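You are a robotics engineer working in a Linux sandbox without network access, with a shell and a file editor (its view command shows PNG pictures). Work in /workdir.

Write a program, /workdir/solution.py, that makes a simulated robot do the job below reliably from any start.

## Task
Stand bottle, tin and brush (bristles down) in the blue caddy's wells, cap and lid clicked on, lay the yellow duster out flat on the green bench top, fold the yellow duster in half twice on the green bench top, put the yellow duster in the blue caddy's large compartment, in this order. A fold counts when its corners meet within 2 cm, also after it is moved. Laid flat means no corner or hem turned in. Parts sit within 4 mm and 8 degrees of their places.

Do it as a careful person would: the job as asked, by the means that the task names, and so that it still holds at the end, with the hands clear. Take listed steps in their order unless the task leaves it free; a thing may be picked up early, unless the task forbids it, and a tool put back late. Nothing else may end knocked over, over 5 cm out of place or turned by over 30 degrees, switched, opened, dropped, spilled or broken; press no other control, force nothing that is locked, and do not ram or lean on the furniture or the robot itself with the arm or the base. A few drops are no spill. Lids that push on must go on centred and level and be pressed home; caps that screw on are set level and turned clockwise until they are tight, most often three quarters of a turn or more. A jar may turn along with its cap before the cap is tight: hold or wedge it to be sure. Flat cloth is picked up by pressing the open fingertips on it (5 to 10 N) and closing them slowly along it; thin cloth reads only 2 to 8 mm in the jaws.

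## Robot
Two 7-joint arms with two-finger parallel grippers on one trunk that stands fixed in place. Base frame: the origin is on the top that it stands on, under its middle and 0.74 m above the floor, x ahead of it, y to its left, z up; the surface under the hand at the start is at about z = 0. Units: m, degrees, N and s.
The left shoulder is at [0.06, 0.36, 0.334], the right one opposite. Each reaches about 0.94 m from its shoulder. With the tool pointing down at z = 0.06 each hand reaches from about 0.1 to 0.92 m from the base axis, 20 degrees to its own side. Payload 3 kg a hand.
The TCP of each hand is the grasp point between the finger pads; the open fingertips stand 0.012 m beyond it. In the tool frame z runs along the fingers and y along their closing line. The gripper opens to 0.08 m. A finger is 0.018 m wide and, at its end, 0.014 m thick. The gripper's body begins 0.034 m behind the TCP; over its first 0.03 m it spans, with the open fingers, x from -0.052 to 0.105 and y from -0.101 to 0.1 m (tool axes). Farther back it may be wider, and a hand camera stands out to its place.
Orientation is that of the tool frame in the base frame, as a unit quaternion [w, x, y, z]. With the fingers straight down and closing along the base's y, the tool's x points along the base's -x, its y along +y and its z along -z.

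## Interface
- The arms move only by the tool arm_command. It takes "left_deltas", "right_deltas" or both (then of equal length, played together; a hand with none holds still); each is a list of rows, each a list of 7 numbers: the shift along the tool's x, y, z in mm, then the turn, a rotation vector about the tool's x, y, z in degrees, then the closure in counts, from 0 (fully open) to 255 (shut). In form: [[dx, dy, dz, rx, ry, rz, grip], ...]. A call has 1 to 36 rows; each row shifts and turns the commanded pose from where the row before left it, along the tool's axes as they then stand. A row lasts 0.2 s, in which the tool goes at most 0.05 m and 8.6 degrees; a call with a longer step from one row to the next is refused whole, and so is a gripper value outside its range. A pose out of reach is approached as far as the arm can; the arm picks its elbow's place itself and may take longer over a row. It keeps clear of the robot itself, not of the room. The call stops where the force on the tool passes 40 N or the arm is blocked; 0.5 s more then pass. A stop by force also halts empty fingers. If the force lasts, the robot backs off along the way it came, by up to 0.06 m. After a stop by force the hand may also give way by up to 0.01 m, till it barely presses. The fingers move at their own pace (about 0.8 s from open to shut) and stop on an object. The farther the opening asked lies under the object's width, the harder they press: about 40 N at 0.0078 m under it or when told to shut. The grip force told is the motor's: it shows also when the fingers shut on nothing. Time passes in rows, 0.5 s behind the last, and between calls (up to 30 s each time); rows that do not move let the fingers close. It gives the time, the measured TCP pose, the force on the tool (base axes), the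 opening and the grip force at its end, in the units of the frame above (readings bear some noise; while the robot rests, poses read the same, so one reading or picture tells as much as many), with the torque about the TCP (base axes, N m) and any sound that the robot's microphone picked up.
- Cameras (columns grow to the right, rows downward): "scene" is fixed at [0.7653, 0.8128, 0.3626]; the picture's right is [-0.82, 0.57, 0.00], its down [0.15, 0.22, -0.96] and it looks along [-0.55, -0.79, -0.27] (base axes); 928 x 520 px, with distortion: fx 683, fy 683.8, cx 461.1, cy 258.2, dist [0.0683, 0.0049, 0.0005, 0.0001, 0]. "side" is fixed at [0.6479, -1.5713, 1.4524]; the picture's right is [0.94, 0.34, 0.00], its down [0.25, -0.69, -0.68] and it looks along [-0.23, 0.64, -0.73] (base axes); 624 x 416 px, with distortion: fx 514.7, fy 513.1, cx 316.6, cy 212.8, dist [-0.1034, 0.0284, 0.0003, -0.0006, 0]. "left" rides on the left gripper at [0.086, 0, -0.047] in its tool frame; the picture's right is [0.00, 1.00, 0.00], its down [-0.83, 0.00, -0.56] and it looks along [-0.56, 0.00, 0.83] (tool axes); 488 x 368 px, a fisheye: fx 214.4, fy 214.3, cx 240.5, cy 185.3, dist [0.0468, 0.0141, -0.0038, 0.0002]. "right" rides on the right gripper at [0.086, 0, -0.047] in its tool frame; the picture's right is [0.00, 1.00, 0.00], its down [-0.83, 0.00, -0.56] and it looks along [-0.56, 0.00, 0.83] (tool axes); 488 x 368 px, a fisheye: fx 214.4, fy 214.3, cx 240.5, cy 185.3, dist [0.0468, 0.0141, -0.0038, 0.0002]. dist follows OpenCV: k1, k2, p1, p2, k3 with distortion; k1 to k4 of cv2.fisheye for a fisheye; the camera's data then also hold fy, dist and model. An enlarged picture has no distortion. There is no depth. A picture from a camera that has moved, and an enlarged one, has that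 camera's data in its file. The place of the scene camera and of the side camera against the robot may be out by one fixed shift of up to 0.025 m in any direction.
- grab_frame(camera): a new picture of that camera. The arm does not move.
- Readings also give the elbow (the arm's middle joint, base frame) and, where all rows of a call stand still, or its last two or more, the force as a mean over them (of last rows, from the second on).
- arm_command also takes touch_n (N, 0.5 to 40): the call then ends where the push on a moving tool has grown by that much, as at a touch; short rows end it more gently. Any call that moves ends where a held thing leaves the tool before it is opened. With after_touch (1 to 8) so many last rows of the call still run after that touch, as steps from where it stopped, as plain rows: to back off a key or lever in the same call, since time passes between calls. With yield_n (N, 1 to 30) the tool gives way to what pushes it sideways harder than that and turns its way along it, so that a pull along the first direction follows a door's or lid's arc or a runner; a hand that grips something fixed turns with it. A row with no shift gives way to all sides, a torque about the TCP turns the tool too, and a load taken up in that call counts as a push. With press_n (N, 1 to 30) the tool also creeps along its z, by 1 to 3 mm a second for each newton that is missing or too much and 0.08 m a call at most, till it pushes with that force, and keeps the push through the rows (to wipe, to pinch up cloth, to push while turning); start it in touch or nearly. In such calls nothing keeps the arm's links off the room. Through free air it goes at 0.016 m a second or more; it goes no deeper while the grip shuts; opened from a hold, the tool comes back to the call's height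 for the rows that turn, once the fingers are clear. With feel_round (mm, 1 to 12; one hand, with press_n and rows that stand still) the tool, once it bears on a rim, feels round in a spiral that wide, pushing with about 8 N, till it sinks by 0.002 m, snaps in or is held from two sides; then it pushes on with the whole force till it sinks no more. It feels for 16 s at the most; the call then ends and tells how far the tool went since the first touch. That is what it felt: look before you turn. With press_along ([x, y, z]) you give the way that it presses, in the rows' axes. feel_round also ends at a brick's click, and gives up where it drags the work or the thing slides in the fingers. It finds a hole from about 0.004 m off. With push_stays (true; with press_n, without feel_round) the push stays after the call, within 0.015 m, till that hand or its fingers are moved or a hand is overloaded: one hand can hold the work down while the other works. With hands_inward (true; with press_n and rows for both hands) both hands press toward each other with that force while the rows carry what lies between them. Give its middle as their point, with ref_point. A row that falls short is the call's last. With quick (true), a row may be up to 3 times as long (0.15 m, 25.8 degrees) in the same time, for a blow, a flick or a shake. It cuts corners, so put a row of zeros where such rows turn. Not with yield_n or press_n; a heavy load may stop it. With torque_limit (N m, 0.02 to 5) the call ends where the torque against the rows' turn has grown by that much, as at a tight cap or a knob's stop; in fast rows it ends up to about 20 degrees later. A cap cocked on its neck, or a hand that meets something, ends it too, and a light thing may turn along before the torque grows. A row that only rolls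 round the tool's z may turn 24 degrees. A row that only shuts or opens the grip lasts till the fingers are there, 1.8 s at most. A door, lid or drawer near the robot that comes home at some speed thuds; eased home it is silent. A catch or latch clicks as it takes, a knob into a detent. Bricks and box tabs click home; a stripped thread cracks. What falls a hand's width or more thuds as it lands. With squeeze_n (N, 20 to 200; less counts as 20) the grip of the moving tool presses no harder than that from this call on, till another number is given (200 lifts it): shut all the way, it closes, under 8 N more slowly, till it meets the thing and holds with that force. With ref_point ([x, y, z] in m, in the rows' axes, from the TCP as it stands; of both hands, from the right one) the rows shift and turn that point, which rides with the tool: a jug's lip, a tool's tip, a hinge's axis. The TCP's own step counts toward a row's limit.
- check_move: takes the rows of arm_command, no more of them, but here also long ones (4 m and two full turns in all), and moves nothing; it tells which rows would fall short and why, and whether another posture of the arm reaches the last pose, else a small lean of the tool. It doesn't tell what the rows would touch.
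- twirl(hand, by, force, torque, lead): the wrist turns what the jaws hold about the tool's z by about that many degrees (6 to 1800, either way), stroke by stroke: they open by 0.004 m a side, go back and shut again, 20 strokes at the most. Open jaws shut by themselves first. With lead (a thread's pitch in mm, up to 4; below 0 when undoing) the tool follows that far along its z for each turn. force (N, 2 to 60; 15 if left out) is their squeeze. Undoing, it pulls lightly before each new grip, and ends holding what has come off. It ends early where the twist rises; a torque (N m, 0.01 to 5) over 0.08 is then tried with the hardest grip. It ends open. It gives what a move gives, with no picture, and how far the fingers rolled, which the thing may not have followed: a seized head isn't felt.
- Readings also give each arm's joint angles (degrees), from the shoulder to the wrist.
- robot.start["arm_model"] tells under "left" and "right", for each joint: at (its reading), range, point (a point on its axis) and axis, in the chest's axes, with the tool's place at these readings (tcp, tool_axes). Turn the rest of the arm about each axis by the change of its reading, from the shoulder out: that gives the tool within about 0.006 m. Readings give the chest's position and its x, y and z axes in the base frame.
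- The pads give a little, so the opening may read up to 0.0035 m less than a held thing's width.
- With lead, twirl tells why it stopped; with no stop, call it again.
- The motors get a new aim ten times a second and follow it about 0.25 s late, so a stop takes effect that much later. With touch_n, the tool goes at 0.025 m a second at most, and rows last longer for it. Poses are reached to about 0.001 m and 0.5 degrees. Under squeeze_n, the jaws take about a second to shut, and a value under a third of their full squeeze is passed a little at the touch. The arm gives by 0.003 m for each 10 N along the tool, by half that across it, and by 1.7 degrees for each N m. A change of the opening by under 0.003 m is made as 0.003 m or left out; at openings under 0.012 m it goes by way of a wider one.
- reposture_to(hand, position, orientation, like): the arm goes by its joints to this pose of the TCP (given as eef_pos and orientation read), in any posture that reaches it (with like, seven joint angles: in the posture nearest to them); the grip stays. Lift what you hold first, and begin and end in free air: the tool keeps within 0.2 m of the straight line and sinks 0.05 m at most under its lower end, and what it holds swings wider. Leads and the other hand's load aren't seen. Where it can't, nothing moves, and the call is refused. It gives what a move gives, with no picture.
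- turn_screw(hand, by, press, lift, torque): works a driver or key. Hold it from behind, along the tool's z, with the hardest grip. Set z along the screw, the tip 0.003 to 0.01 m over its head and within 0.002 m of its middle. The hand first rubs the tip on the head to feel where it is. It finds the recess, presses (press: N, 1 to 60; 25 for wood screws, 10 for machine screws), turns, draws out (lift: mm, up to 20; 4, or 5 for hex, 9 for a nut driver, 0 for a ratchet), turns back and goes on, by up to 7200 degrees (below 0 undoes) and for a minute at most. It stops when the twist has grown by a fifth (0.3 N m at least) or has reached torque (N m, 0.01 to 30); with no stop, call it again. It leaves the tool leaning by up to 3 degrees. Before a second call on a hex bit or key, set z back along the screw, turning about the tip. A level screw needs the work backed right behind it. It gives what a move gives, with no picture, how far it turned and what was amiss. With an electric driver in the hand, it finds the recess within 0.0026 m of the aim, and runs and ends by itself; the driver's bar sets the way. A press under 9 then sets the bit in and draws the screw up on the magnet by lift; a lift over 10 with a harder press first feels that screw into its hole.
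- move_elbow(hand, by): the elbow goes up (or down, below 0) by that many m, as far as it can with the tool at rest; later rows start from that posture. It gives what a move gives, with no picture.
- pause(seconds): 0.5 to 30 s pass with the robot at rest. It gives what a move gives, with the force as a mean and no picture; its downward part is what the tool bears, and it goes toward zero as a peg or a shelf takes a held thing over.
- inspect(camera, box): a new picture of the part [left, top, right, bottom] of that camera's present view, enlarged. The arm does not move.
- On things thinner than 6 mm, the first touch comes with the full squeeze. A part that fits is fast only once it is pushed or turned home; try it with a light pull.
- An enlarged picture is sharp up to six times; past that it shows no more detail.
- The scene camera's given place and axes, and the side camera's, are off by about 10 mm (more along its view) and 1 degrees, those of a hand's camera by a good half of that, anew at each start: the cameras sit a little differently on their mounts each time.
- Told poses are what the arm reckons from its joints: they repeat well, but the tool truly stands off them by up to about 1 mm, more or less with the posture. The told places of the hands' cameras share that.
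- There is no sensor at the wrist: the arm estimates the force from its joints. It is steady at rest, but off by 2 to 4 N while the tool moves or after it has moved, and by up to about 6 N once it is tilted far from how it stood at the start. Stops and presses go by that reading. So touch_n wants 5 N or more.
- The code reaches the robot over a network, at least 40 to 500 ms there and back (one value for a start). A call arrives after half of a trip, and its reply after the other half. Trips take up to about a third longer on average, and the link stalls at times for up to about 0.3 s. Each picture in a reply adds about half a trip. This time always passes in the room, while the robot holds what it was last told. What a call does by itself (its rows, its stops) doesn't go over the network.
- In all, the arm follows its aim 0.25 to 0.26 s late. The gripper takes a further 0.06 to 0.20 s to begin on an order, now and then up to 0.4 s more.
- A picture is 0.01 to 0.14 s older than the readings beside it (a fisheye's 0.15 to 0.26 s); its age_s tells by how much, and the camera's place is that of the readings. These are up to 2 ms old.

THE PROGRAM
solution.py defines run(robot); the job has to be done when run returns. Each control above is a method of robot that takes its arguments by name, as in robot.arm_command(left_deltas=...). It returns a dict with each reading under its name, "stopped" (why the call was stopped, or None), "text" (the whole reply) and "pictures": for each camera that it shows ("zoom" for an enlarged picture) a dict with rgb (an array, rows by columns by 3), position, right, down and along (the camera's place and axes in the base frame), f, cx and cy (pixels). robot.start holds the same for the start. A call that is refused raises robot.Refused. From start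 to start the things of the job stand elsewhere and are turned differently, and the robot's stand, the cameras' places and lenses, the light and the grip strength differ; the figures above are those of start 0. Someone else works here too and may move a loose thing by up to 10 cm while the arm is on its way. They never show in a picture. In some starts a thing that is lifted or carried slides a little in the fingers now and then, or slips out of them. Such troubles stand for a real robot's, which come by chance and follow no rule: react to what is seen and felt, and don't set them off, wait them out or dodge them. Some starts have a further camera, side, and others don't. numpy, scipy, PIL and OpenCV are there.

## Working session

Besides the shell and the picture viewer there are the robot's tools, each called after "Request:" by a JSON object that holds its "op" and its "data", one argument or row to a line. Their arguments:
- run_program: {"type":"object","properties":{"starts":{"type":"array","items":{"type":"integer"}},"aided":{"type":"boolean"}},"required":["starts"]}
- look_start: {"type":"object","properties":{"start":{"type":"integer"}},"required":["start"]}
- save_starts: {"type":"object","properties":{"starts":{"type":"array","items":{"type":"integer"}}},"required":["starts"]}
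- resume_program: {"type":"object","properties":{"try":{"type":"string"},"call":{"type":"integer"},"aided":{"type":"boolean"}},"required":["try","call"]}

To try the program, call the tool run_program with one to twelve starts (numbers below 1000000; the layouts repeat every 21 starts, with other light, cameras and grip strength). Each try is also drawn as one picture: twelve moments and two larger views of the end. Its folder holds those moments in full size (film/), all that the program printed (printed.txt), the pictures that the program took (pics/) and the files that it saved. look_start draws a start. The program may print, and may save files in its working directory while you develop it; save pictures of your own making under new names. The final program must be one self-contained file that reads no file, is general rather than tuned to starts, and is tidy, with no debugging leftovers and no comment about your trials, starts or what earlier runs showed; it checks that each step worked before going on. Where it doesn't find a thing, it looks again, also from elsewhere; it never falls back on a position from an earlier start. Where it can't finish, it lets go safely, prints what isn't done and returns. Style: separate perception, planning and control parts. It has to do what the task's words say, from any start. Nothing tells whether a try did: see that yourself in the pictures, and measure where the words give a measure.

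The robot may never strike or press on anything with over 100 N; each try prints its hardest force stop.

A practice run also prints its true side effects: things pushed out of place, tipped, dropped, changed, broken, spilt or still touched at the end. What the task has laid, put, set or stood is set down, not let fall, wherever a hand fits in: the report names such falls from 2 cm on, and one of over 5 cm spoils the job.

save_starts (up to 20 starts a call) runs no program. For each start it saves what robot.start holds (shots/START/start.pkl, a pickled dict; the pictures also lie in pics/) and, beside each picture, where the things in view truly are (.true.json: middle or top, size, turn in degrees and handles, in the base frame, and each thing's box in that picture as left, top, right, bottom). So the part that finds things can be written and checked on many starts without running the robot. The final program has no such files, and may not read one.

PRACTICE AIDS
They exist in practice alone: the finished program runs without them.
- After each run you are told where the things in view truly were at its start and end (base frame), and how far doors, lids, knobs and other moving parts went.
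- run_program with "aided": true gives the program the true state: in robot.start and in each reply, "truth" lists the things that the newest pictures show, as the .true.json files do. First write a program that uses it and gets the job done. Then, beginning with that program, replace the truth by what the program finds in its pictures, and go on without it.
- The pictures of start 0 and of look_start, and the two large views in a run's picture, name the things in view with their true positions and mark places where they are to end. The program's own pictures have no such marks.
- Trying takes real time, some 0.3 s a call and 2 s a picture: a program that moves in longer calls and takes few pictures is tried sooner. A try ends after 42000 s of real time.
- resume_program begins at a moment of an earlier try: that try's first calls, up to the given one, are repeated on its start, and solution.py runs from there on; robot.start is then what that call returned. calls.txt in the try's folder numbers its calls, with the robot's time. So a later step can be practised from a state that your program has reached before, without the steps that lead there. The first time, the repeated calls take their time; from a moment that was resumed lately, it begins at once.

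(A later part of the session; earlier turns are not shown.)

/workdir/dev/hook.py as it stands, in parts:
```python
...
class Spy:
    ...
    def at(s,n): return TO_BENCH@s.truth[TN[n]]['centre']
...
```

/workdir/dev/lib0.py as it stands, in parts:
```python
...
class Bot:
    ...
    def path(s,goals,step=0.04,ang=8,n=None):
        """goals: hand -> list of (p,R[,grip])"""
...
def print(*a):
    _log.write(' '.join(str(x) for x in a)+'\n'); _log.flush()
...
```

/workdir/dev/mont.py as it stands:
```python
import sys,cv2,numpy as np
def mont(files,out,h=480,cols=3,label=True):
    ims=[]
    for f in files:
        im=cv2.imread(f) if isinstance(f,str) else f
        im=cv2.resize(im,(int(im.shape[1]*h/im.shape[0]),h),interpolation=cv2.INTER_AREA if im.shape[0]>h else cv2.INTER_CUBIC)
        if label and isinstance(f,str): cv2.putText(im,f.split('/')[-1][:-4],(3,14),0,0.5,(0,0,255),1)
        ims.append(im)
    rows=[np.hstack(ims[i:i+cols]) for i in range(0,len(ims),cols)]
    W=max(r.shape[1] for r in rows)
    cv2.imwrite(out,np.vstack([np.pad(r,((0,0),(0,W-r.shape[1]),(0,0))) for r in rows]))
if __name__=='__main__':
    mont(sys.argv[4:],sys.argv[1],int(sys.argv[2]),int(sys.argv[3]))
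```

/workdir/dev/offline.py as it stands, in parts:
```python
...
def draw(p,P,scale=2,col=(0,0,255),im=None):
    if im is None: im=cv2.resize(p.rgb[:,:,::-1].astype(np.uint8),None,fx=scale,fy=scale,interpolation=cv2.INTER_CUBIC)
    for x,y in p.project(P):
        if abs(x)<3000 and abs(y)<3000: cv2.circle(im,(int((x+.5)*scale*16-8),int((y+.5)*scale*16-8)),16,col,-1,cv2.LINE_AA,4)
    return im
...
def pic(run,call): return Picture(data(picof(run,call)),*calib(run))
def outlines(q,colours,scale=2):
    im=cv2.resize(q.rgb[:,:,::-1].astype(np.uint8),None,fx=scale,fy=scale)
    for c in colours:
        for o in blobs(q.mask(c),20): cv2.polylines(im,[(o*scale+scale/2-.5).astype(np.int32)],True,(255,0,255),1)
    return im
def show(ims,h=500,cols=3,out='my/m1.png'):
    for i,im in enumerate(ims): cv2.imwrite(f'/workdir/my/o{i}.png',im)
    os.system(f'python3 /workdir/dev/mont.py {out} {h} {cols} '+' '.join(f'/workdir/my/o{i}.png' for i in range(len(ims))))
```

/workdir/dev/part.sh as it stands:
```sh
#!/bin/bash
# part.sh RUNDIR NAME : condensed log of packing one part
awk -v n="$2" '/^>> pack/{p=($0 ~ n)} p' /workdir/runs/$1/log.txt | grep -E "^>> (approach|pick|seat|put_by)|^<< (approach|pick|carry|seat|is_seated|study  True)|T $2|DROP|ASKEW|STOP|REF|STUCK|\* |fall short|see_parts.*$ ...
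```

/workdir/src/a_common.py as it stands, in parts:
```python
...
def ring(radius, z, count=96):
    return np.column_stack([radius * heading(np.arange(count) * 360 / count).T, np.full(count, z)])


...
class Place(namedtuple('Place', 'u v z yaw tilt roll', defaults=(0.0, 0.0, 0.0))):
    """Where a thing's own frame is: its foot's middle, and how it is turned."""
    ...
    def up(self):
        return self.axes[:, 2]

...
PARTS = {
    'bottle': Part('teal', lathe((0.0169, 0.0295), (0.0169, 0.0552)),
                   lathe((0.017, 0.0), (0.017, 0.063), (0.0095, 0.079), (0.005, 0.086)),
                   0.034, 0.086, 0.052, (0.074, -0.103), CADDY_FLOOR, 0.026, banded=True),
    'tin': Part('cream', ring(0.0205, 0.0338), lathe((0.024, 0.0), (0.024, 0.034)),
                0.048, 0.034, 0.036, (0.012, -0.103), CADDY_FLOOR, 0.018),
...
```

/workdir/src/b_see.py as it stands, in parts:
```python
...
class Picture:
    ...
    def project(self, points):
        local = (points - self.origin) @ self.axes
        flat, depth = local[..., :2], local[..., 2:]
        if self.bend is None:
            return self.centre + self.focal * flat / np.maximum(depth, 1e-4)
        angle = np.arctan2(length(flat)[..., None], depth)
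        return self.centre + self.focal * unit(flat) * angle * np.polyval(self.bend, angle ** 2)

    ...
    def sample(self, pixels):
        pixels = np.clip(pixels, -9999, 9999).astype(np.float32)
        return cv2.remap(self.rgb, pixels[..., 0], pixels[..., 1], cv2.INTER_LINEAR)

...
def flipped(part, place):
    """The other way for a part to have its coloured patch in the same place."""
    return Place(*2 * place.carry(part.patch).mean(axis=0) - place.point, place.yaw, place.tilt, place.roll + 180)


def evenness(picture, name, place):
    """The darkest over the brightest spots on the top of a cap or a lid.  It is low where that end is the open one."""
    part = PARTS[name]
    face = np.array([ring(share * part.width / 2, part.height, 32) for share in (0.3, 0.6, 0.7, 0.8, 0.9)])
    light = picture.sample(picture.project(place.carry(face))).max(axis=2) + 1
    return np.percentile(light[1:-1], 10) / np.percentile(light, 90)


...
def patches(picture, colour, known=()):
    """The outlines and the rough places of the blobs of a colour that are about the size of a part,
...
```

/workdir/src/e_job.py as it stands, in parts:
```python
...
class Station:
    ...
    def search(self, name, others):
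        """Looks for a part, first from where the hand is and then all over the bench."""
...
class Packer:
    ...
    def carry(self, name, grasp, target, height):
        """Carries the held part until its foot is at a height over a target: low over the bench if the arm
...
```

```bash
cd /workdir && cat dev/offline.py && grep -n -E "^>> approach|sight_end|right_way|inspect|zoom" runs/107_start72/log.txt | tail -40 | cut -c1-200; ls runs/107_start72 runs/107_start72/pics | tail -30
```

```text
import sys,json,pickle; sys.path.insert(0,'/workdir/dev')
from mont import mont
for f in ('a_common','b_see'): exec(open(f'/workdir/src/{f}.py').read())
np.set_printoptions(precision=4,suppress=True,linewidth=200)
def data(path):
    d=json.load(open(path[:-4]+'.json')); d['rgb']=cv2.imread(path)[:,:,::-1].copy(); return d
def draw(p,P,scale=2,col=(0,0,255),im=None):
    if im is None: im=cv2.resize(p.rgb[:,:,::-1].astype(np.uint8),None,fx=scale,fy=scale,interpolation=cv2.INTER_CUBIC)
    for x,y in p.project(P):
        if abs(x)<3000 and abs(y)<3000: cv2.circle(im,(int((x+.5)*scale*16-8),int((y+.5)*scale*16-8)),16,col,-1,cv2.LINE_AA,4)
    return im
import glob,os
def picof(run,call):
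    calls=[int(l.split()[0]) for l in open(run+'/calls.txt') if 'inspect' in l or 'grab' in l]
    files=[f for f in sorted(glob.glob(run+'/pics/*.png')) if '/000_' not in f]
    return files[calls.index(call)]
def piccalls(run): return [int(l.split()[0]) for l in open(run+'/calls.txt') if 'inspect' in l or 'grab' in l]
def calib(run):
    k=run.split('start')[-1]; f=f'/workdir/my/mount{k}.pkl'
    if not os.path.exists(f):
        P=[Picture(data(picof(run,c)),np.zeros(6)) for c in piccalls(run)[:7]]; cast=P[0].cast=bench_tint(P[0]); M,c,e=calibrate(P,find_caddy(P[0])); pickle.dump((M,cast),open(f,'wb'))
    return pickle.load(open(f,'rb'))
def pic(run,call): return Picture(data(picof(run,call)),*calib(run))
def outlines(q,colours,scale=2):
    im=cv2.resize(q.rgb[:,:,::-1].astype(np.uint8),None,fx=scale,fy=scale)
    for c in colours:
        for o in blobs(q.mask(c),20): cv2.polylines(im,[(o*scale+scale/2-.5).astype(np.int32)],True,(255,0,255),1)
    return im
def show(ims,h=500,cols=3,out='my/m1.png'):
    for i,im in enumerate(ims): cv2.imwrite(f'/workdir/my/o{i}.png',im)
    os.system(f'python3 /workdir/dev/mont.py {out} {h} {cols} '+' '.join(f'/workdir/my/o{i}.png' for i in range(len(ims))))
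994:  #492 inspect
996:  #493 inspect
998:>> approach (., cap, 0)
1000:  #495 inspect
1003:  #497 inspect
1028:  #509 inspect
1030:  #510 inspect
1032:>> approach (., cap, 0)
1034:  #512 inspect
1060:  #524 inspect
1062:  #525 inspect
1064:>> approach (., cap, 0)
1066:  #527 inspect
1069:  #529 inspect
1093:  #541 inspect
1095:  #542 inspect
1097:>> approach (., cap, 0)
1099:  #544 inspect
1124:  #556 inspect
1126:  #557 inspect
1128:>> approach (., cap, 0)
1130:  #559 inspect
1133:  #561 inspect
1158:  #573 inspect
1160:  #574 inspect
1162:>> approach (., cap, 0)
1164:  #576 inspect
1190:  #588 inspect
1192:  #589 inspect
1194:>> approach (., cap, 0)
1196:  #591 inspect
1199:  #593 inspect
1224:>> approach (., lid, 0)
1226:  #605 inspect
1230:  #608 inspect
1251:  #616 inspect
1253:>> approach (., lid, 0)
1255:  #618 inspect
1259:  #621 inspect
1296:  #632 inspect
632_zoom.json
632_zoom.png
634_right.json
634_right.png
635_zoom.json
635_zoom.png
637_zoom.json
637_zoom.png
648_right.json
648_right.png
649_zoom.json
649_zoom.png
652_zoom.json
652_zoom.png
660_right.json
660_right.png
661_zoom.json
661_zoom.png
662_right.json
662_right.png
663_zoom.json
663_zoom.png
666_zoom.json
666_zoom.png
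671_right.json
671_right.png
676_right.json
676_right.png
677_zoom.json
677_zoom.png
```

```bash
cd /workdir && awk '/^>> pack/{p=($0 ~ "cap")} p' runs/107_start72/log.txt | tail -62 | cut -c1-190
```

```text
   = see_parts [] {}
>> approach (., cap, 0)
  #575 grab_frame
  #576 inspect
   = see_parts [] {}
  #577 check ok
  #578 t503.1 w1726 r [0.0927 0.3734 0.0671] [154.1  45.4  -0.2] F [-1. -2. -1.] gap 0.0416 gf 0 q [ 60  59  20  70 -39  96 -22]
<< approach  (0.0934, 0.3739, 0.0156, 154.1553, 45, 0, 0.0420)
>> pick (., cap, (0.0934, 0.3739, 0.0156, 154.1553, 45, 0, 0.0420))
  #579 t504.1 w1728 r [0.0935 0.3745 0.0414] [154.   44.7  -0.1] F [-1. -2. -2.] gap 0.0416 gf 0 q [ 60  62  19  69 -40  94 -21]
  #580 t505.8 w1732 r [0.0936 0.3738 0.0149] [154.5  45.2  -0. ] F [ 0. -3.  0.] gap 0.0416 gf 0 q [ 60  65  18  67 -40  93 -21]
  #581 t507.2 w1736 r [0.0938 0.3734 0.0271] [154.3  45.2   0.1] F [-2. -2. -1.] gap 0.0241 gf 24 q [ 60  63  19  68 -40  94 -21]
      T cap [0.094  0.3741 0.024 ] yaw 86.0 tilt 180
<< pick  True
>> put_by (., cap, (0.0934, 0.3739, 0.0156, 154.1553, 45, 0, 0.0420))
>> carry (., cap, (0.0934, 0.3739, 0.0156, 154.1553, 45, 0, 0.0420), (0.1000, 0.3700, 0.0000, 0.1013, 0.0000, 0.0000), 0.0120)
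  #582 check ok
  #583 t510.7 w1748 r [0.0943 0.3732 0.0286] [154.  -24.1   0.1] F [-1. -0. -1.] gap 0.0241 gf 24 q [ 21  50  37 118 -35   9 -31]
      T cap [0.0912 0.3755 0.028 ] yaw 59.0 tilt 111
<< carry  (0.0942, 0.3728, 0.0173, 154.1553, -24, 0, 0.0000)
  #584 t512.1 w1752 r [0.094  0.373  0.0167] [154.1 -24.    0.2] F [-1.  3. -0.] gap 0.0241 gf 24 q [ 22  51  35 117 -36   8 -31]
     STOP stopped in row 3 (right hand): the force on the tool changed by as much as was asked; the commanded 
      T cap [0.0912 0.3741 0.016 ] yaw 60.0 tilt 112
  #585 t513.1 w1755 r [0.094  0.373  0.0167] [154.1 -24.    0.2] F [-1.  3. -1.] gap 0.0381 gf 0 q [ 22  51  35 117 -36   8 -31]
      T cap [0.1025 0.3712 0.012 ] yaw 17.0 tilt 88
  #586 t515.0 w1760 r [0.094  0.3727 0.16  ] [154.4 -24.1   0.1] F [-0.  1. -2.] gap 0.0542 gf 0 q [  6  37  55 123 -26  22 -35]
      T cap [0.1025 0.3712 0.012 ] yaw 16.0 tilt 88
<< put_by  False
  #587 grab_frame
  #588 inspect
   = see_parts [] {cap:(0.0923, 0.3742, 0.0130, -21.9196, 90, 0.0000)}
  #589 inspect
   = see_parts [] {lid:(-0.0625, 0.2787, 0.0080, 0, 0.0000, 0.0000)}
>> approach (., cap, 0)
  #590 grab_frame
  #591 inspect
   = see_parts [] {lid:(-0.0625, 0.2786, 0.0080, 0, 0.0000, 0.0000)}
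  #592 t517.3 w1771 r [0.1562 0.3542 0.1464] [153.2  20.2  -0.3] F [ 0.  0. -2.] gap 0.0801 gf 0 q [ 28  34  39 106 -37  68 -23]
  #593 inspect
  #594 check ok
  #595 t520.0 w1778 r [0.0955 0.373  0.0708] [162.7  45.1   0.2] F [-1. -3. -1.] gap 0.042 gf 0 q [ 54  57  28  77 -50  94 -23]
<< approach  (0.0956, 0.3727, 0.0158, 162.6369, 45, 0, 0.0420)
>> pick (., cap, (0.0956, 0.3727, 0.0158, 162.6369, 45, 0, 0.0420))
  #596 t521.2 w1781 r [0.0952 0.3727 0.0409] [162.8  44.7  -0.2] F [-0. -2. -2.] gap 0.042 gf 0 q [ 54  60  28  75 -51  93 -22]
  #597 t523.0 w1785 r [0.0962 0.3731 0.0157] [162.8  45.    0.3] F [-1. -1.  0.] gap 0.042 gf 0 q [ 54  64  28  74 -53  92 -21]
  #598 t524.3 w1789 r [0.0965 0.3731 0.028 ] [162.6  44.9   0.3] F [-1. -2.  1.] gap 0.0248 gf 24 q [ 54  62  29  74 -52  93 -21]
      T cap [0.1032 0.3705 0.024 ] yaw 20.0 tilt 87
<< pick  True
>> put_by (., cap, (0.0956, 0.3727, 0.0158, 162.6369, 45, 0, 0.0420))
>> carry (., cap, (0.0956, 0.3727, 0.0158, 162.6369, 45, 0, 0.0420), (0.1000, 0.3700, 0.0000, 0.1013, 0.0000, 0.0000), 0.0120)
  #599 check ok
  #600 t527.8 w1800 r [0.0964 0.3716 0.0342] [162.9 -26.7   0.1] F [-1.  1. -2.] gap 0.0248 gf 24 q [  9  58  47 116 -46  17 -36]
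      T cap [0.0948 0.3719 0.027 ] yaw -38.0 tilt 16
<< carry  (0.0974, 0.3722, 0.0228, 162.6369, -27, 0, 0.0000)
  #601 t529.3 w1806 r [0.0977 0.372  0.022 ] [162.5 -27.3  -0. ] F [-0.  1. -3.] gap 0.0245 gf 23 q [ 10  59  46 115 -47  16 -36]
     STOP stopped in row 3 (right hand): the force on the tool changed by as much as was asked; the commanded 
      T cap [0.0962 0.3719 0.014 ] yaw -39.0 tilt 16
  #602 t530.2 w1809 r [0.0977 0.372  0.0219] [162.5 -27.3  -0. ] F [-1.  2. -3.] gap 0.0374 gf 0 q [ 10  59  46 115 -47  16 -36]
      T cap [0.0962 0.3705 0.012 ] yaw -42.0 tilt 0
  #603 t532.2 w1814 r [0.0972 0.3726 0.1603] [162.5 -27.2   0. ] F [-2.  3. -2.] gap 0.0536 gf 0 q [ -3  48  64 121 -37  27 -38]
<< put_by  False
STUCK the cap could not be put in its place
```

```bash
cd /workdir && cat > my/t1.py <<'E'
import sys; sys.path.insert(0,'/workdir/dev')
from offline import *
run='/workdir/runs/107_start72'
ims=[]
for c,pl in ((497,Place(0.0942, 0.3788, 0.0130, -19.6296, 90)),(529,Place(0.0924, 0.3745, 0.0130, -22.3840, 90)),(561,Place(0.0924, 0.3745, 0.0130, -22.3840, 90)),(593,Place(0.0923, 0.3742, 0.0130, -21.9196, 90))):
    q=pic(run,c)
    ways=(pl,flipped(PARTS['cap'],pl))
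    facing,away=sorted(ways,key=lambda at: at.up@(at.point-q.origin))
    print(c,evenness(q,'cap',facing),facing)
    part=PARTS['cap']
    face = np.vstack([ring(share * part.width / 2, part.height, 32) for share in (0.3, 0.6, 0.7, 0.8, 0.9)])
    ims.append(draw(q,facing.carry(face),1))
show(ims,400,4)
E
python3 my/t1.py
```

```text
497 0.5288234 Place(u=0.0942, v=0.3788, z=0.013, yaw=-19.6296, tilt=90, roll=0.0)
529 0.35275665 Place(u=0.0924, v=0.3745, z=0.013, yaw=-22.384, tilt=90, roll=0.0)
561 0.5078231 Place(u=0.0924, v=0.3745, z=0.013, yaw=-22.384, tilt=90, roll=0.0)
593 0.4980239 Place(u=0.0923, v=0.3742, z=0.013, yaw=-21.9196, tilt=90, roll=0.0)
```

View /workdir/my/m1.png

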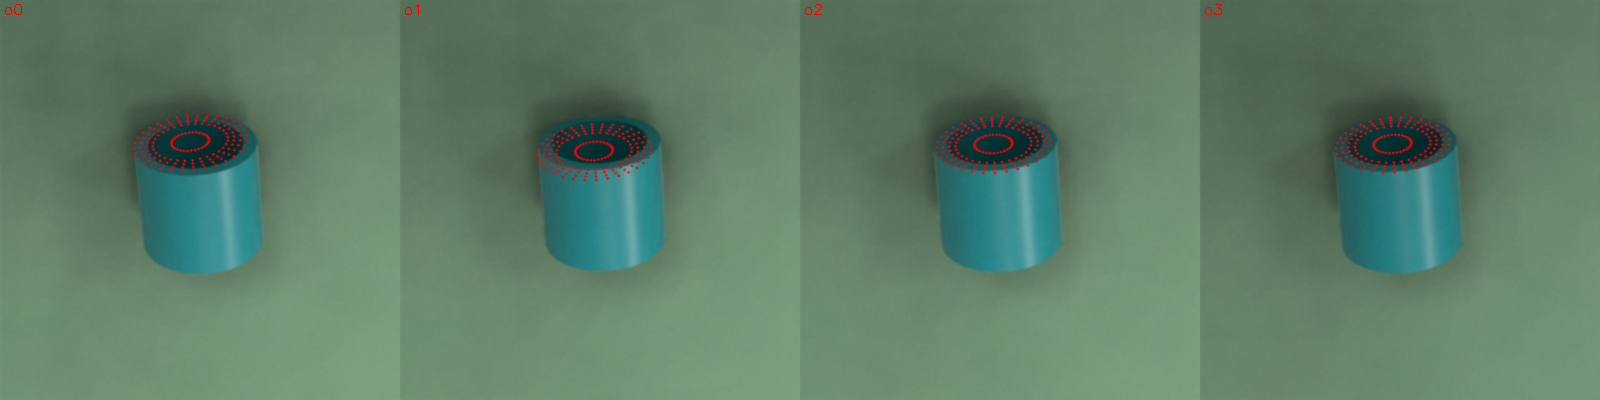

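```bash
cd /workdir && cat > my/t2.py <<'E'
import sys,re; sys.path.insert(0,'/workdir/dev')
from offline import *
items=[]
for log in sorted(glob.glob('/workdir/runs/*/log.txt')):
    run=os.path.dirname(log)
    if int(os.path.basename(run)[:3])<85: continue
    L=open(log).read().split('\n'); last={}
    for i,l in enumerate(L):
        for n in ('cap',):
            m=re.search(n+r':\(([^)]*)\)',l)
            if m: last[n]=[float(x) for x in m.group(1).split(',')]
        if re.match(r'\s*#\d+ inspect',l) and 'see_parts' not in L[i+1] and re.match(r'\s*#\d+ t',L[i-1]) and 'check' in L[i+1] and 'cap' in last:
            j=i
            while not L[j].startswith('>> '): j-=1
            if 'approach (., cap' in L[j]: items.append((run,int(l.split('#')[1].split()[0]),Place(*last['cap'])))
print(len(items))
ims=[]
for run,c,pl in items:
    try: q=pic(run,c)
    except Exception as e: print(run,e); continue
    part=PARTS['cap']
    ways=(pl,flipped(part,pl))
    facing,away=sorted(ways,key=lambda at: at.up@(at.point-q.origin))
    print(len(ims),os.path.basename(run),c,'%.2f'%evenness(q,'cap',facing),'%.0f'%pl.tilt)
    im=draw(q,facing.carry(ring(0.0125,part.height,32)),1)
    h,w=im.shape[:2]
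    ims.append(im[h//5:4*h//5,w//5:4*w//5])
pickle.dump(items,open('/workdir/my/capends.pkl','wb')) if 0 else None
show(ims,200,8)
E
python3 my/t2.py
```

```text
12
0 107_start62 538 0.27 90
1 107_start62 565 0.27 90
2 107_start63 346 0.63 90
3 107_start68 264 0.64 90
4 107_start69 210 0.62 90
5 107_start69 227 0.43 90
6 107_start70 190 0.67 90
7 107_start72 435 0.71 90
8 107_start72 497 0.53 90
9 107_start72 529 0.51 90
10 107_start72 561 0.51 90
11 107_start72 593 0.50 90
```

View /workdir/my/m1.png

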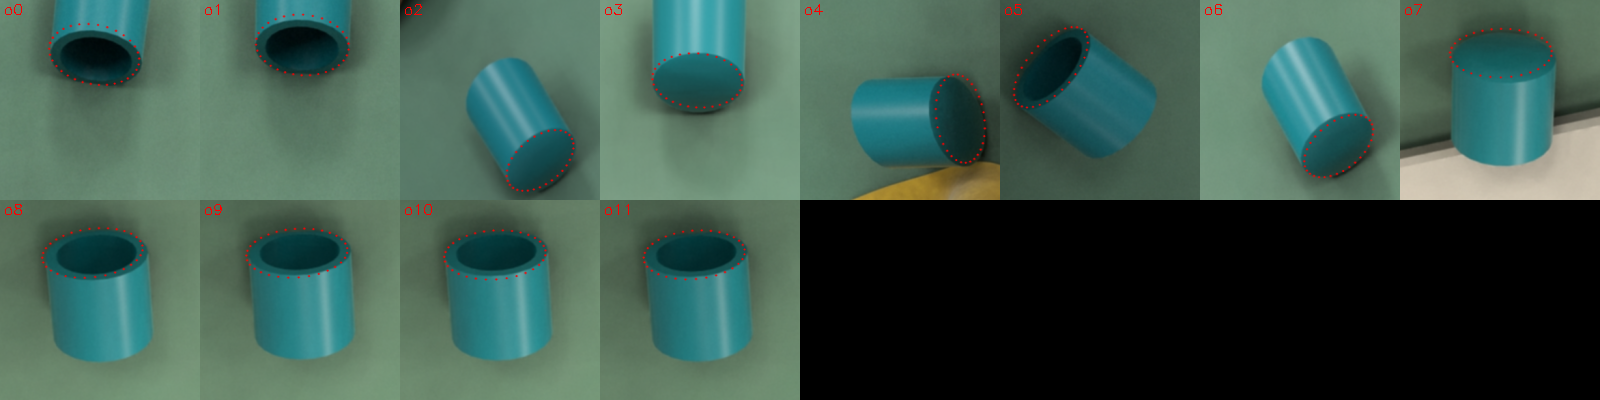

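```bash
cd /workdir && cat >> my/t2.py <<'E'
def depth(q,name,place):
    part=PARTS[name]
    face=np.array([ring(share*part.width/2,part.height,32) for share in (0.3,0.5,0.88)])
    light=np.median(q.sample(q.project(place.carry(face))).max(axis=2)+1,axis=1)
    return light[:2].mean()/light[2]
for run,c,pl in items:
    q=pic(run,c); part=PARTS['cap']
    facing,away=sorted((pl,flipped(part,pl)),key=lambda at: at.up@(at.point-q.origin))
    print('%.2f %.2f'%(evenness(q,'cap',facing),depth(q,'cap',facing)))
import random
al=[]
for log in sorted(glob.glob('/workdir/runs/107*/log.txt')):
    run=os.path.dirname(log); L=open(log).read().split('\n')
    for i,l in enumerate(L):
        m=re.search(r'see_parts.*cap:\(([^)]*)\)',l)
        if m and 'inspect' in L[i-1]:
            al.append((run,int(L[i-1].split('#')[1].split()[0]),Place(*[float(x) for x in m.group(1).split(',')])))
print(len(al))
res=[]
for run,c,pl in al:
    q=pic(run,c); part=PARTS['cap']
    facing,away=sorted((pl,flipped(part,pl)),key=lambda at: at.up@(at.point-q.origin))
    res.append((round(float(depth(q,'cap',facing)),2),round(float(evenness(q,'cap',facing)),2),int(pl.tilt),int(pl.roll),os.path.basename(run)[-2:],c))
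res.sort()
for r in res: 
    if r[0]<0.93 or r[1]<0.62: print(r)
E
python3 my/t2.py | tail -70
```

```text
12
0 107_start62 538 0.27 90
1 107_start62 565 0.27 90
2 107_start63 346 0.63 90
3 107_start68 264 0.64 90
4 107_start69 210 0.62 90
5 107_start69 227 0.43 90
6 107_start70 190 0.67 90
7 107_start72 435 0.71 90
8 107_start72 497 0.53 90
9 107_start72 529 0.51 90
10 107_start72 561 0.51 90
11 107_start72 593 0.50 90
0.27 0.31
0.27 0.41
0.63 1.00
0.64 0.96
0.62 0.84
0.43 0.65
0.67 1.00
0.71 1.02
0.53 0.72
0.51 0.65
0.51 0.63
0.50 0.64
253
(0.32, 0.26, 0, 180, '68', 244)
(0.42, 0.43, 0, 180, '72', 541)
(0.42, 0.43, 0, 180, '72', 573)
(0.48, 0.44, 0, 180, '72', 509)
(0.53, 0.46, 0, 180, '72', 477)
(0.63, 0.52, 90, 180, '68', 259)
(0.63, 0.58, 90, 180, '70', 185)
(0.65, 0.55, 90, 0, '72', 556)
(0.66, 0.56, 90, 0, '72', 588)
(0.67, 0.55, 90, 0, '72', 524)
(0.7, 0.56, 90, 0, '72', 492)
(0.71, 0.52, 90, 0, '69', 222)
(0.83, 0.77, 0, 0, '70', 36)
(0.84, 0.77, 0, 0, '70', 42)
(0.88, 0.55, 90, 0, '63', 341)
(0.88, 0.76, 0, 0, '64', 355)
(0.9, 0.8, 0, 0, '71', 229)
(0.91, 0.78, 0, 0, '64', 50)
(0.91, 0.79, 0, 0, '64', 36)
(0.92, 0.72, 0, 0, '66', 407)
(0.92, 0.8, 0, 0, '68', 36)
(0.92, 0.81, 0, 0, '72', 339)
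(1.02, 0.37, 90, 180, '69', 205)
```

```bash
cd /workdir && awk '/^>> pack/{p=($0 ~ "brush")} p' runs/107_start63/log.txt | tail -70 | cut -c1-170
```

```text
  #286 grab_frame
  #287 inspect
   = see_parts [] {}
  #288 inspect
   = see_parts [] {}
  #289 inspect
   = see_parts [] {}
  #290 inspect
   = see_parts [] {}
  #291 inspect
   = see_parts [] {}
  #292 inspect
   = see_parts [] {}
  #293 inspect
   = see_parts [] {}
  #294 inspect
   = see_parts [] {}
  #295 inspect
   = see_parts [] {}
  #296 inspect
   = see_parts [] {}
  #297 inspect
   = see_parts [] {}
  #298 inspect
   = see_parts [] {}
  #299 inspect
   = see_parts [] {}
  #300 inspect
   = see_parts [] {}
  #301 inspect
   = see_parts [] {}
>> study (., brush, (wood, <(24, 3)>, <(28, 3)>, 0.0220, 0.0340, 0.0340, (-0.0620, -0.1030), 0.0040, 0.0200), .)
  #302 t261.1 w827 r [0.6532 0.1346 0.1755] [90.4 20.2 -0.2] F [-1.  1. -0.] gap 0.0799 gf 0 q [-23  14  27 125 -22  60 -27]
  #303 inspect
  #304 t262.9 w831 r [0.5736 0.2148 0.1758] [90.6 19.9  0.3] F [-0. -0.  1.] gap 0.0799 gf 0 q [-14  17  31 121 -21  64 -16]
  #305 inspect
  #306 t265.3 w837 r [0.4937 0.136  0.1772] [90.3 20.1  0.1] F [-1.  0. -0.] gap 0.0799 gf 0 q [-15  -1  34 143 -10  57 -20]
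  #307 inspect
  #308 t266.9 w843 r [0.5748 0.0555 0.1752] [90.5 20.1  0. ] F [-1.  0. -0.] gap 0.0799 gf 0 q [-21  -4  25 148 -14  53 -32]
  #309 inspect
   = see_parts [] {}
   = see_parts [] {}
   = see_parts [] {}
   = see_parts [] {}
  #310 t268.6 w849 r [0.7083 0.1351 0.1759] [85.8 20.  -0.3] F [-1.  0. -2.] gap 0.0799 gf 0 q [-25  20  25 116 -24  64 -27]
  #311 inspect
  #312 t270.4 w854 r [0.6302 0.2155 0.1759] [85.6 20.1 -0.1] F [ 0. -2. -1.] gap 0.0799 gf 0 q [-16  22  28 113 -22  67 -17]
  #313 inspect
  #314 t272.0 w859 r [0.5493 0.1345 0.1757] [85.5 19.8  0.2] F [-0. -0. -0.] gap 0.0799 gf 0 q [-19   4  31 138 -14  57 -19]
  #315 inspect
  #316 t273.6 w863 r [0.6294 0.0556 0.1758] [85.7 20.   0.2] F [-0.  0.  0.] gap 0.0799 gf 0 q [-25   2  24 140 -18  54 -30]
  #317 inspect
   = see_parts [] {}
   = see_parts [] {}
   = see_parts [] {}
   = see_parts [] {}
  #318 t275.9 w870 r [0.7472 0.1353 0.1763] [82.9 20.  -0.2] F [-1. -1. -0.] gap 0.0799 gf 0 q [-25  24  23 109 -24  66 -27]
  #319 inspect
  #320 t277.5 w875 r [0.6677 0.2146 0.176 ] [82.9 20.  -0. ] F [-0. -0.  0.] gap 0.0799 gf 0 q [-17  26  26 108 -22  69 -17]
  #321 inspect
  #322 t279.2 w880 r [0.5876 0.1345 0.1753] [82.9 20.  -0. ] F [-0.  0. -1.] gap 0.0799 gf 0 q [-20   8  28 133 -16  59 -19]
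  #323 inspect
  #324 t280.8 w885 r [0.6681 0.0547 0.1767] [82.9 20.1 -0.1] F [0. 1. 1.] gap 0.0799 gf 0 q [-26   7  21 134 -19  56 -30]
  #325 inspect
   = see_parts [] {}
   = see_parts [] {}
   = see_parts [] {}
   = see_parts [] {}
<< study  False
STUCK the brush was not found
```

```bash
cd /workdir && bash dev/part.sh 107_start67 brush 140 | awk 'NR<=45'; echo ...; bash dev/part.sh 107_start67 brush 140 | tail -30
```

```text
>> approach
* right hand out of reach, approached as far as the  : row 1 (row 1: joint 6, 7 at its end ; short by 0.049 m and 1.0 degrees)
#107 t94.4 w335 swing r [0.0468 0.3497 0.1694] [167.  -14.9   0. ] F [ 1.  2. -0.] gap 0.0597 gf 0 q [ 22  29  46 119 -14  32 -48]
{brush:(-0.0673, 0.3762, 0.0080, -2.7520)}
T brush [-0.0368  0.3635  0.025 ] yaw 133.0 tilt 0
{brush:(-0.0379, 0.3640, 0.0080, -1.9440)}
{brush:(-0.0380, 0.3641, 0.0080, -2.2594)}
#117 t98.9 w354 swing r [0.0776 0.3335 0.1704] [165.4 -15.3   0.1] F [-1.  0. -1.] gap 0.0378 gf 0 q [ 16  25  48 125 -11  30 -51]
{brush:(-0.0375, 0.3638, 0.0080, -2.3017)}
{brush:(-0.0372, 0.3638, 0.0080, -1.8567)}
<< approach  (-0.0372, 0.3638, 0.0420, 178.1433, -15, 0, 0.0380)
>> pick
T brush [-0.0375  0.3642  0.037 ] yaw 133.0 tilt 1
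<< pick  True
>> seat
DROP brush 14 of 26 [0.2608 0.1054 0.048 ]
T brush [0.268  0.1025 0.011 ] yaw 47.0 tilt 90
<< carry  None
>> put_by
<< seat  False
{brush:(0.2511, 0.1028, 0.0110, 94.3583, 90)}
>> approach
<< approach  (0.2680, 0.1041, 0.0150, 93.3277, 0, 0, 0.0500)
>> pick
T brush [0.268  0.1025 0.024 ] yaw 48.0 tilt 90
<< pick  True
>> put_by
#145 check (row 9: joint 5, 6 at its end ; short by 0.03 m and 8.0 degrees; another posture of the arm reaches the last pose)
#146 check (row 9: joint 5, 6 at its end ; short by 0.03 m and 7.0 degrees; another posture of the arm reaches the last pose)
T brush [0.2687 0.1032 0.024 ] yaw 48.0 tilt 90
#147 check (row 7: joint 5, 6 at its end ; short by 0.014 m and 4.0 degrees; another posture of the arm reaches the last pose)
#148 check (row 7: joint 5, 6 at its end ; short by 0.017 m and 5.0 degrees; another posture of the arm reaches the last pose)
* right hand out of reach, approached as far as the  : row 5 (row 5: joint 5, 6 at its end ; short by 0.01 m and 0.0 degrees)
T brush [0.268  0.1025 0.143 ] yaw 48.0 tilt 90
* right hand out of reach, approached as far as the  : row 1 (row 1: joint 5, 6 at its end ; short by 0.018 m and 0.0 degrees)
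T brush [0.2673 0.1018 0.146 ] yaw 48.0 tilt 90
<< carry  None
#151 check (row 18: joint 6, 7 at its end ; short by 0.009 m and 0.0 degrees; another posture of the arm reaches the last pose)
#152 check (row 18: joint 6, 7 at its end ; short by 0.01 m and 1.0 degrees; another posture of the arm reaches the last pose)
#153 check (row 1: joint 5, 6 at its end ; short by 0.048 m and 0.0 degrees; another posture of the arm reaches the last pose)
#154 check (row 1: joint 5, 6 at its end ; short by 0.048 m and 0.0 degrees; another posture of the arm reaches the last pose)
* right hand out of reach, approached as far as the  : row 1 (row 1: joint 5, 6 at its end ; short by 0.018 m and 0.0 degrees)
T brush [0.2673 0.1018 0.148 ] yaw 48.0 tilt 90
* right hand out of reach, approached as far as the  : row 1 (row 1: joint 5, 6 at its end ; short by 0.017 m and 0.0 degrees)
T brush [0.268  0.1011 0.149 ] yaw 48.0 tilt 90
...
<< carry  (0.0992, 0.3960, 0.0149, 273.7642, -15, 0)
STOP stopped in row 4 (right hand): the force on the tool changed by as much as was asked
T brush [0.099  0.3875 0.011 ] yaw 136.0 tilt 90
{brush:(0.0993, 0.3708, 0.0110, 1.5930, 270)}
>> approach
#318 check (row 13: the arm is stretched; short by 0.001 m and 6.0 degrees; no clear posture reaches the last pose from here; it does with t
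#319 check (row 15: the arm is stretched; short by 0.017 m and 0.0 degrees; no clear posture reaches the last pose from here; it does with t
<< approach  (0.0985, 0.3968, 0.0149, 273.7524, -15, 0, 0.0860)
>> pick
T brush [0.099  0.3875 0.023 ] yaw 137.0 tilt 90
<< pick  True
>> put_by
T brush [0.099  0.3875 0.024 ] yaw 137.0 tilt 90
<< carry  (0.0992, 0.3960, 0.0149, 273.7524, -15, 0)
STOP stopped in row 3 (right hand): the force on the tool changed by as much as was asked
T brush [0.0997 0.3868 0.011 ] yaw 137.0 tilt 90
T brush [0.099  0.3875 0.011 ] yaw 137.0 tilt 90
{brush:(0.0995, 0.3702, 0.0110, 2.2073, 270)}
>> approach
#337 check (row 12: the arm is stretched; short by 0.001 m and 7.0 degrees; no clear posture reaches the last pose from here; it does with t
<< approach  (0.0984, 0.3962, 0.0149, 273.7535, -15, 0, 0.0860)
>> pick
T brush [0.099  0.3875 0.023 ] yaw 137.0 tilt 90
<< pick  True
>> put_by
T brush [0.0997 0.3868 0.024 ] yaw 137.0 tilt 90
<< carry  (0.0990, 0.3960, 0.0149, 273.7535, -15, 0)
STOP stopped in row 4 (right hand): the force on the tool changed by as much as was asked
T brush [0.099  0.3861 0.011 ] yaw 138.0 tilt 90
STUCK the brush could not be put in its place
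```

```bash
cd /workdir && bash dev/part.sh 107_start67 brush 140 | grep -v "check (" | awk 'NR>38 && NR<=125' | grep -v "out of reach" | uniq
```

```text
STOP stopped in row 29 (right hand): the force on the tool changed by as much as was asked
T brush [0.2687 0.1018 0.011 ] yaw 48.0 tilt 90
{brush:(0.2507, 0.1013, 0.0110, 95.2407, 90)}
>> approach
<< approach  (0.2679, 0.1018, 0.0149, 103.4250, -15, 0, 0.0500)
>> pick
T brush [0.268  0.0983 0.023 ] yaw 59.0 tilt 89
<< pick  True
>> put_by
T brush [0.1068 0.3868 0.022 ] yaw 136.0 tilt 90
<< carry  (0.1035, 0.3868, 0.0149, 179.8330, -15, 0)
STOP stopped in row 3 (right hand): the force on the tool changed by as much as was asked
T brush [0.1061 0.3861 0.011 ] yaw 136.0 tilt 89
T brush [0.1061 0.3861 0.011 ] yaw 136.0 tilt 90
{brush:(0.1053, 0.3706, 0.0110, 0.4260, 270)}
>> approach
<< approach  (0.1051, 0.3967, 0.0149, 273.2203, -15, 0, 0.0860)
>> pick
T brush [0.1047 0.3861 0.023 ] yaw 136.0 tilt 90
<< pick  True
>> put_by
T brush [0.0997 0.3854 0.023 ] yaw 136.0 tilt 90
<< carry  (0.0998, 0.3960, 0.0149, 273.2203, -15, 0)
STOP stopped in row 4 (right hand): the force on the tool changed by as much as was asked
T brush [0.0997 0.3868 0.011 ] yaw 136.0 tilt 90
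{brush:(0.0998, 0.3705, 0.0110, 1.2444, 270)}
>> approach
<< approach  (0.0992, 0.3965, 0.0149, 273.7174, -15, 0, 0.0860)
>> pick
T brush [0.0997 0.3882 0.022 ] yaw 136.0 tilt 90
<< pick  True
>> put_by
T brush [0.099  0.3875 0.024 ] yaw 136.0 tilt 90
<< carry  (0.0994, 0.3960, 0.0149, 273.7174, -15, 0)
STOP stopped in row 4 (right hand): the force on the tool changed by as much as was asked
T brush [0.0997 0.3882 0.011 ] yaw 135.0 tilt 90
T brush [0.0997 0.3882 0.011 ] yaw 136.0 tilt 90
{brush:(0.0995, 0.3719, 0.0110, 0.7638, 270)}
>> approach
<< approach  (0.0991, 0.3979, 0.0149, 273.7020, -15, 0, 0.0860)
>> pick
T brush [0.0997 0.3882 0.023 ] yaw 136.0 tilt 90
<< pick  True
>> put_by
T brush [0.0983 0.3868 0.023 ] yaw 136.0 tilt 90
<< carry  (0.0996, 0.3960, 0.0149, 273.7020, -15, 0)
STOP stopped in row 4 (right hand): the force on the tool changed by as much as was asked
T brush [0.099  0.3875 0.011 ] yaw 136.0 tilt 90
{brush:(0.0991, 0.3703, 0.0110, 0.8018, 270)}
>> approach
<< approach  (0.0987, 0.3964, 0.0149, 273.7779, -15, 0, 0.0860)
>> pick
T brush [0.099  0.3875 0.022 ] yaw 136.0 tilt 90
<< pick  True
>> put_by
T brush [0.0997 0.3882 0.024 ] yaw 136.0 tilt 90
<< carry  (0.0996, 0.3960, 0.0149, 273.7779, -15, 0)
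STOP stopped in row 4 (right hand): the force on the tool changed by as much as was asked
T brush [0.0997 0.3882 0.011 ] yaw 136.0 tilt 90
{brush:(0.0998, 0.3708, 0.0110, 1.2438, 270)}
>> approach
<< approach  (0.0991, 0.3969, 0.0149, 273.7089, -15, 0, 0.0860)
>> pick
T brush [0.0997 0.3882 0.023 ] yaw 136.0 tilt 90
<< pick  True
>> put_by
T brush [0.1004 0.3875 0.024 ] yaw 136.0 tilt 90
<< carry  (0.0994, 0.3960, 0.0149, 273.7089, -15, 0)
STOP stopped in row 3 (right hand): the force on the tool changed by as much as was asked
T brush [0.0983 0.3882 0.011 ] yaw 136.0 tilt 90
T brush [0.099  0.3875 0.011 ] yaw 136.0 tilt 90
{brush:(0.0993, 0.3704, 0.0110, 1.5118, 270)}
>> approach
<< approach  (0.0986, 0.3965, 0.0149, 273.7613, -15, 0, 0.0860)
>> pick
T brush [0.0997 0.3868 0.023 ] yaw 136.0 tilt 90
<< pick  True
>> put_by
T brush [0.0997 0.3868 0.023 ] yaw 136.0 tilt 89
<< carry  (0.0993, 0.3960, 0.0149, 273.7613, -15, 0)
STOP stopped in row 3 (right hand): the force on the tool changed by as much as was asked
T brush [0.0997 0.3868 0.011 ] yaw 136.0 tilt 90
T brush [0.099  0.3875 0.011 ] yaw 136.0 tilt 90
{brush:(0.0993, 0.3704, 0.0110, 1.5937, 270)}
>> approach
<< approach  (0.0985, 0.3964, 0.0149, 273.7642, -15, 0, 0.0860)
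>> pick
```

```bash
cd /workdir && awk '/^>> pack/{p=($0 ~ "brush")} p' runs/107_start63/log.txt | grep -n -E "DROP|T brush|study|grab_frame|search" | head -30 | cut -c1-150
```

```text
6:  #136 grab_frame
21:      T brush [-0.046   0.3726  0.037 ] yaw 135.0 tilt 0
26:   DROP brush 23 of 26 [0.5214 0.1166 0.081 ]
28:      T brush [0.3684 0.0955 0.04  ] yaw 2.0 tilt 0
30:      T brush [0.4144 0.0651 0.017 ] yaw 179.0 tilt 180
37:  #150 grab_frame
60:>> study (., brush, (wood, <(24, 3)>, <(28, 3)>, 0.0220, 0.0340, 0.0340, (-0.0620, -0.1030), 0.0040, 0.0200), .)
100:<< study  False
102:  #189 grab_frame
117:>> study (., brush, (wood, <(24, 3)>, <(28, 3)>, 0.0220, 0.0340, 0.0340, (-0.0620, -0.1030), 0.0040, 0.0200), .)
154:<< study  False
156:  #222 grab_frame
165:>> study (., brush, (wood, <(24, 3)>, <(28, 3)>, 0.0220, 0.0340, 0.0340, (-0.0620, -0.1030), 0.0040, 0.0200), .)
190:<< study  False
192:  #244 grab_frame
225:>> study (., brush, (wood, <(24, 3)>, <(28, 3)>, 0.0220, 0.0340, 0.0340, (-0.0620, -0.1030), 0.0040, 0.0200), .)
262:<< study  False
264:  #286 grab_frame
295:>> study (., brush, (wood, <(24, 3)>, <(28, 3)>, 0.0220, 0.0340, 0.0340, (-0.0620, -0.1030), 0.0040, 0.0200), .)
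332:<< study  False
```

```bash
cd /workdir && cat > my/t3.py <<'E'
import sys,re; sys.path.insert(0,'/workdir/dev')
from offline import *
run='/workdir/runs/107_start63'
ims=[]
for c in (150,189,222,286):
    q=pic(run,c)
    im=outlines(q,['wood'],2)
    im=draw(q,np.array([[.4144,.0651,.017]]),2,im=im)
    print(c,[(np.round(s,3).tolist(),len(o)) for o,s in patches(q,'wood')])
    ims.append(im)
show(ims,600,2)
E
python3 my/t3.py; awk '/^>> pack/{p=($0 ~ "brush")} p' runs/107_start63/log.txt | sed -n 26,62p | cut -c1-150 | grep -v "see_parts \[\] {}"
```

```text
150 [([0.58, -0.14, 0.03], 59), ([0.619, -0.117, 0.03], 46), ([0.703, -0.094, 0.03], 40), ([0.669, -0.127, 0.03], 56), ([0.734, -0.239, 0.03], 40), ([0.816, -0.252, 0.03], 26), ([0.616, -0.233, 0.03], 19), ([0.755, -0.308, 0.03], 18), ([0.669, -0.227, 0.03], 18)]
189 [([0.41, 0.077, 0.03], 62), ([0.276, 0.292, 0.03], 33), ([0.258, 0.259, 0.03], 26), ([0.244, 0.224, 0.03], 22)]
222 [([0.333, 0.193, 0.03], 20), ([0.303, 0.277, 0.03], 21)]
286 [([0.607, -0.207, 0.03], 134), ([0.679, -0.145, 0.03], 74), ([0.821, -0.269, 0.03], 67), ([0.419, 0.051, 0.03], 69), ([0.738, -0.326, 0.03], 64), ([0.258, 0.204, 0.03], 68), ([0.793, -0.132, 0.03], 66), ([0.606, -0.134, 0.03], 38), ([0.756, -0.308, 0.03], 18), ([0.801, -0.156, 0.03], 20), ([0.884, -0.289, 0.03], 18), ([0.289, 0.299, 0.03], 19), ([0.211, 0.287, 0.03], 16), ([0.849, -0.158, 0.03], 16)]
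   DROP brush 23 of 26 [0.5214 0.1166 0.081 ]
  #146 t133.2 w445 r [0.368  0.095  0.0564] [ 47.9 -15.3   0.2] F [-2. -0. -1.] gap 0.0212 gf 37 q [ 14  18  37 169  58 -26 -12]
      T brush [0.3684 0.0955 0.04  ] yaw 2.0 tilt 0
  #147 t136.4 w455 r [0.5572 0.1324 0.0824] [ -0.1 -15.    0.1] F [ 0. -1. -1.] gap 0.0382 gf 0 q [ -2  29  27 128 124 -32 -64]
      T brush [0.4144 0.0651 0.017 ] yaw 179.0 tilt 180
  #148 t137.2 w456 r [0.557  0.1323 0.1126] [ -0.1 -15.1   0.1] F [-0. -1. -1.] gap 0.0382 gf 0 q [  2  24  21 126 135 -33 -76]
<< carry  None
>> put_by (., brush, (-0.0456, 0.3716, 0.0420, 180.0322, -15, 0, 0.0380))
  #149 t138.9 w459 r [0.5571 0.132  0.1582] [ -0.1 -15.6  -0.4] F [-1. -0. -2.] gap 0.0542 gf 0 q [  31   19  -14  123  163  -33 -104]
<< put_by  False
<< seat  False
  #150 grab_frame
  #151 inspect
  #152 inspect
  #153 inspect
  #154 inspect
  #155 inspect
  #156 inspect
  #157 inspect
  #158 inspect
  #159 inspect
  #160 inspect
  #161 inspect
>> study (., brush, (wood, <(24, 3)>, <(28, 3)>, 0.0220, 0.0340, 0.0340, (-0.0620, -0.1030), 0.0040, 0.0200), .)
  #162 t145.8 w487 r [0.5593 0.1312 0.1586] [  3.  -14.5  -0.1] F [-1. -1. -2.] gap 0.0799 gf 0 q [  28   18  -12  122  164  -33 -109]
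     * right hand out of reach, approached as far as the  : row 1 (row 1: joint 5, 6 at its end (1 is at the shoulder); short by 0.008 m and 9.0 degre
```

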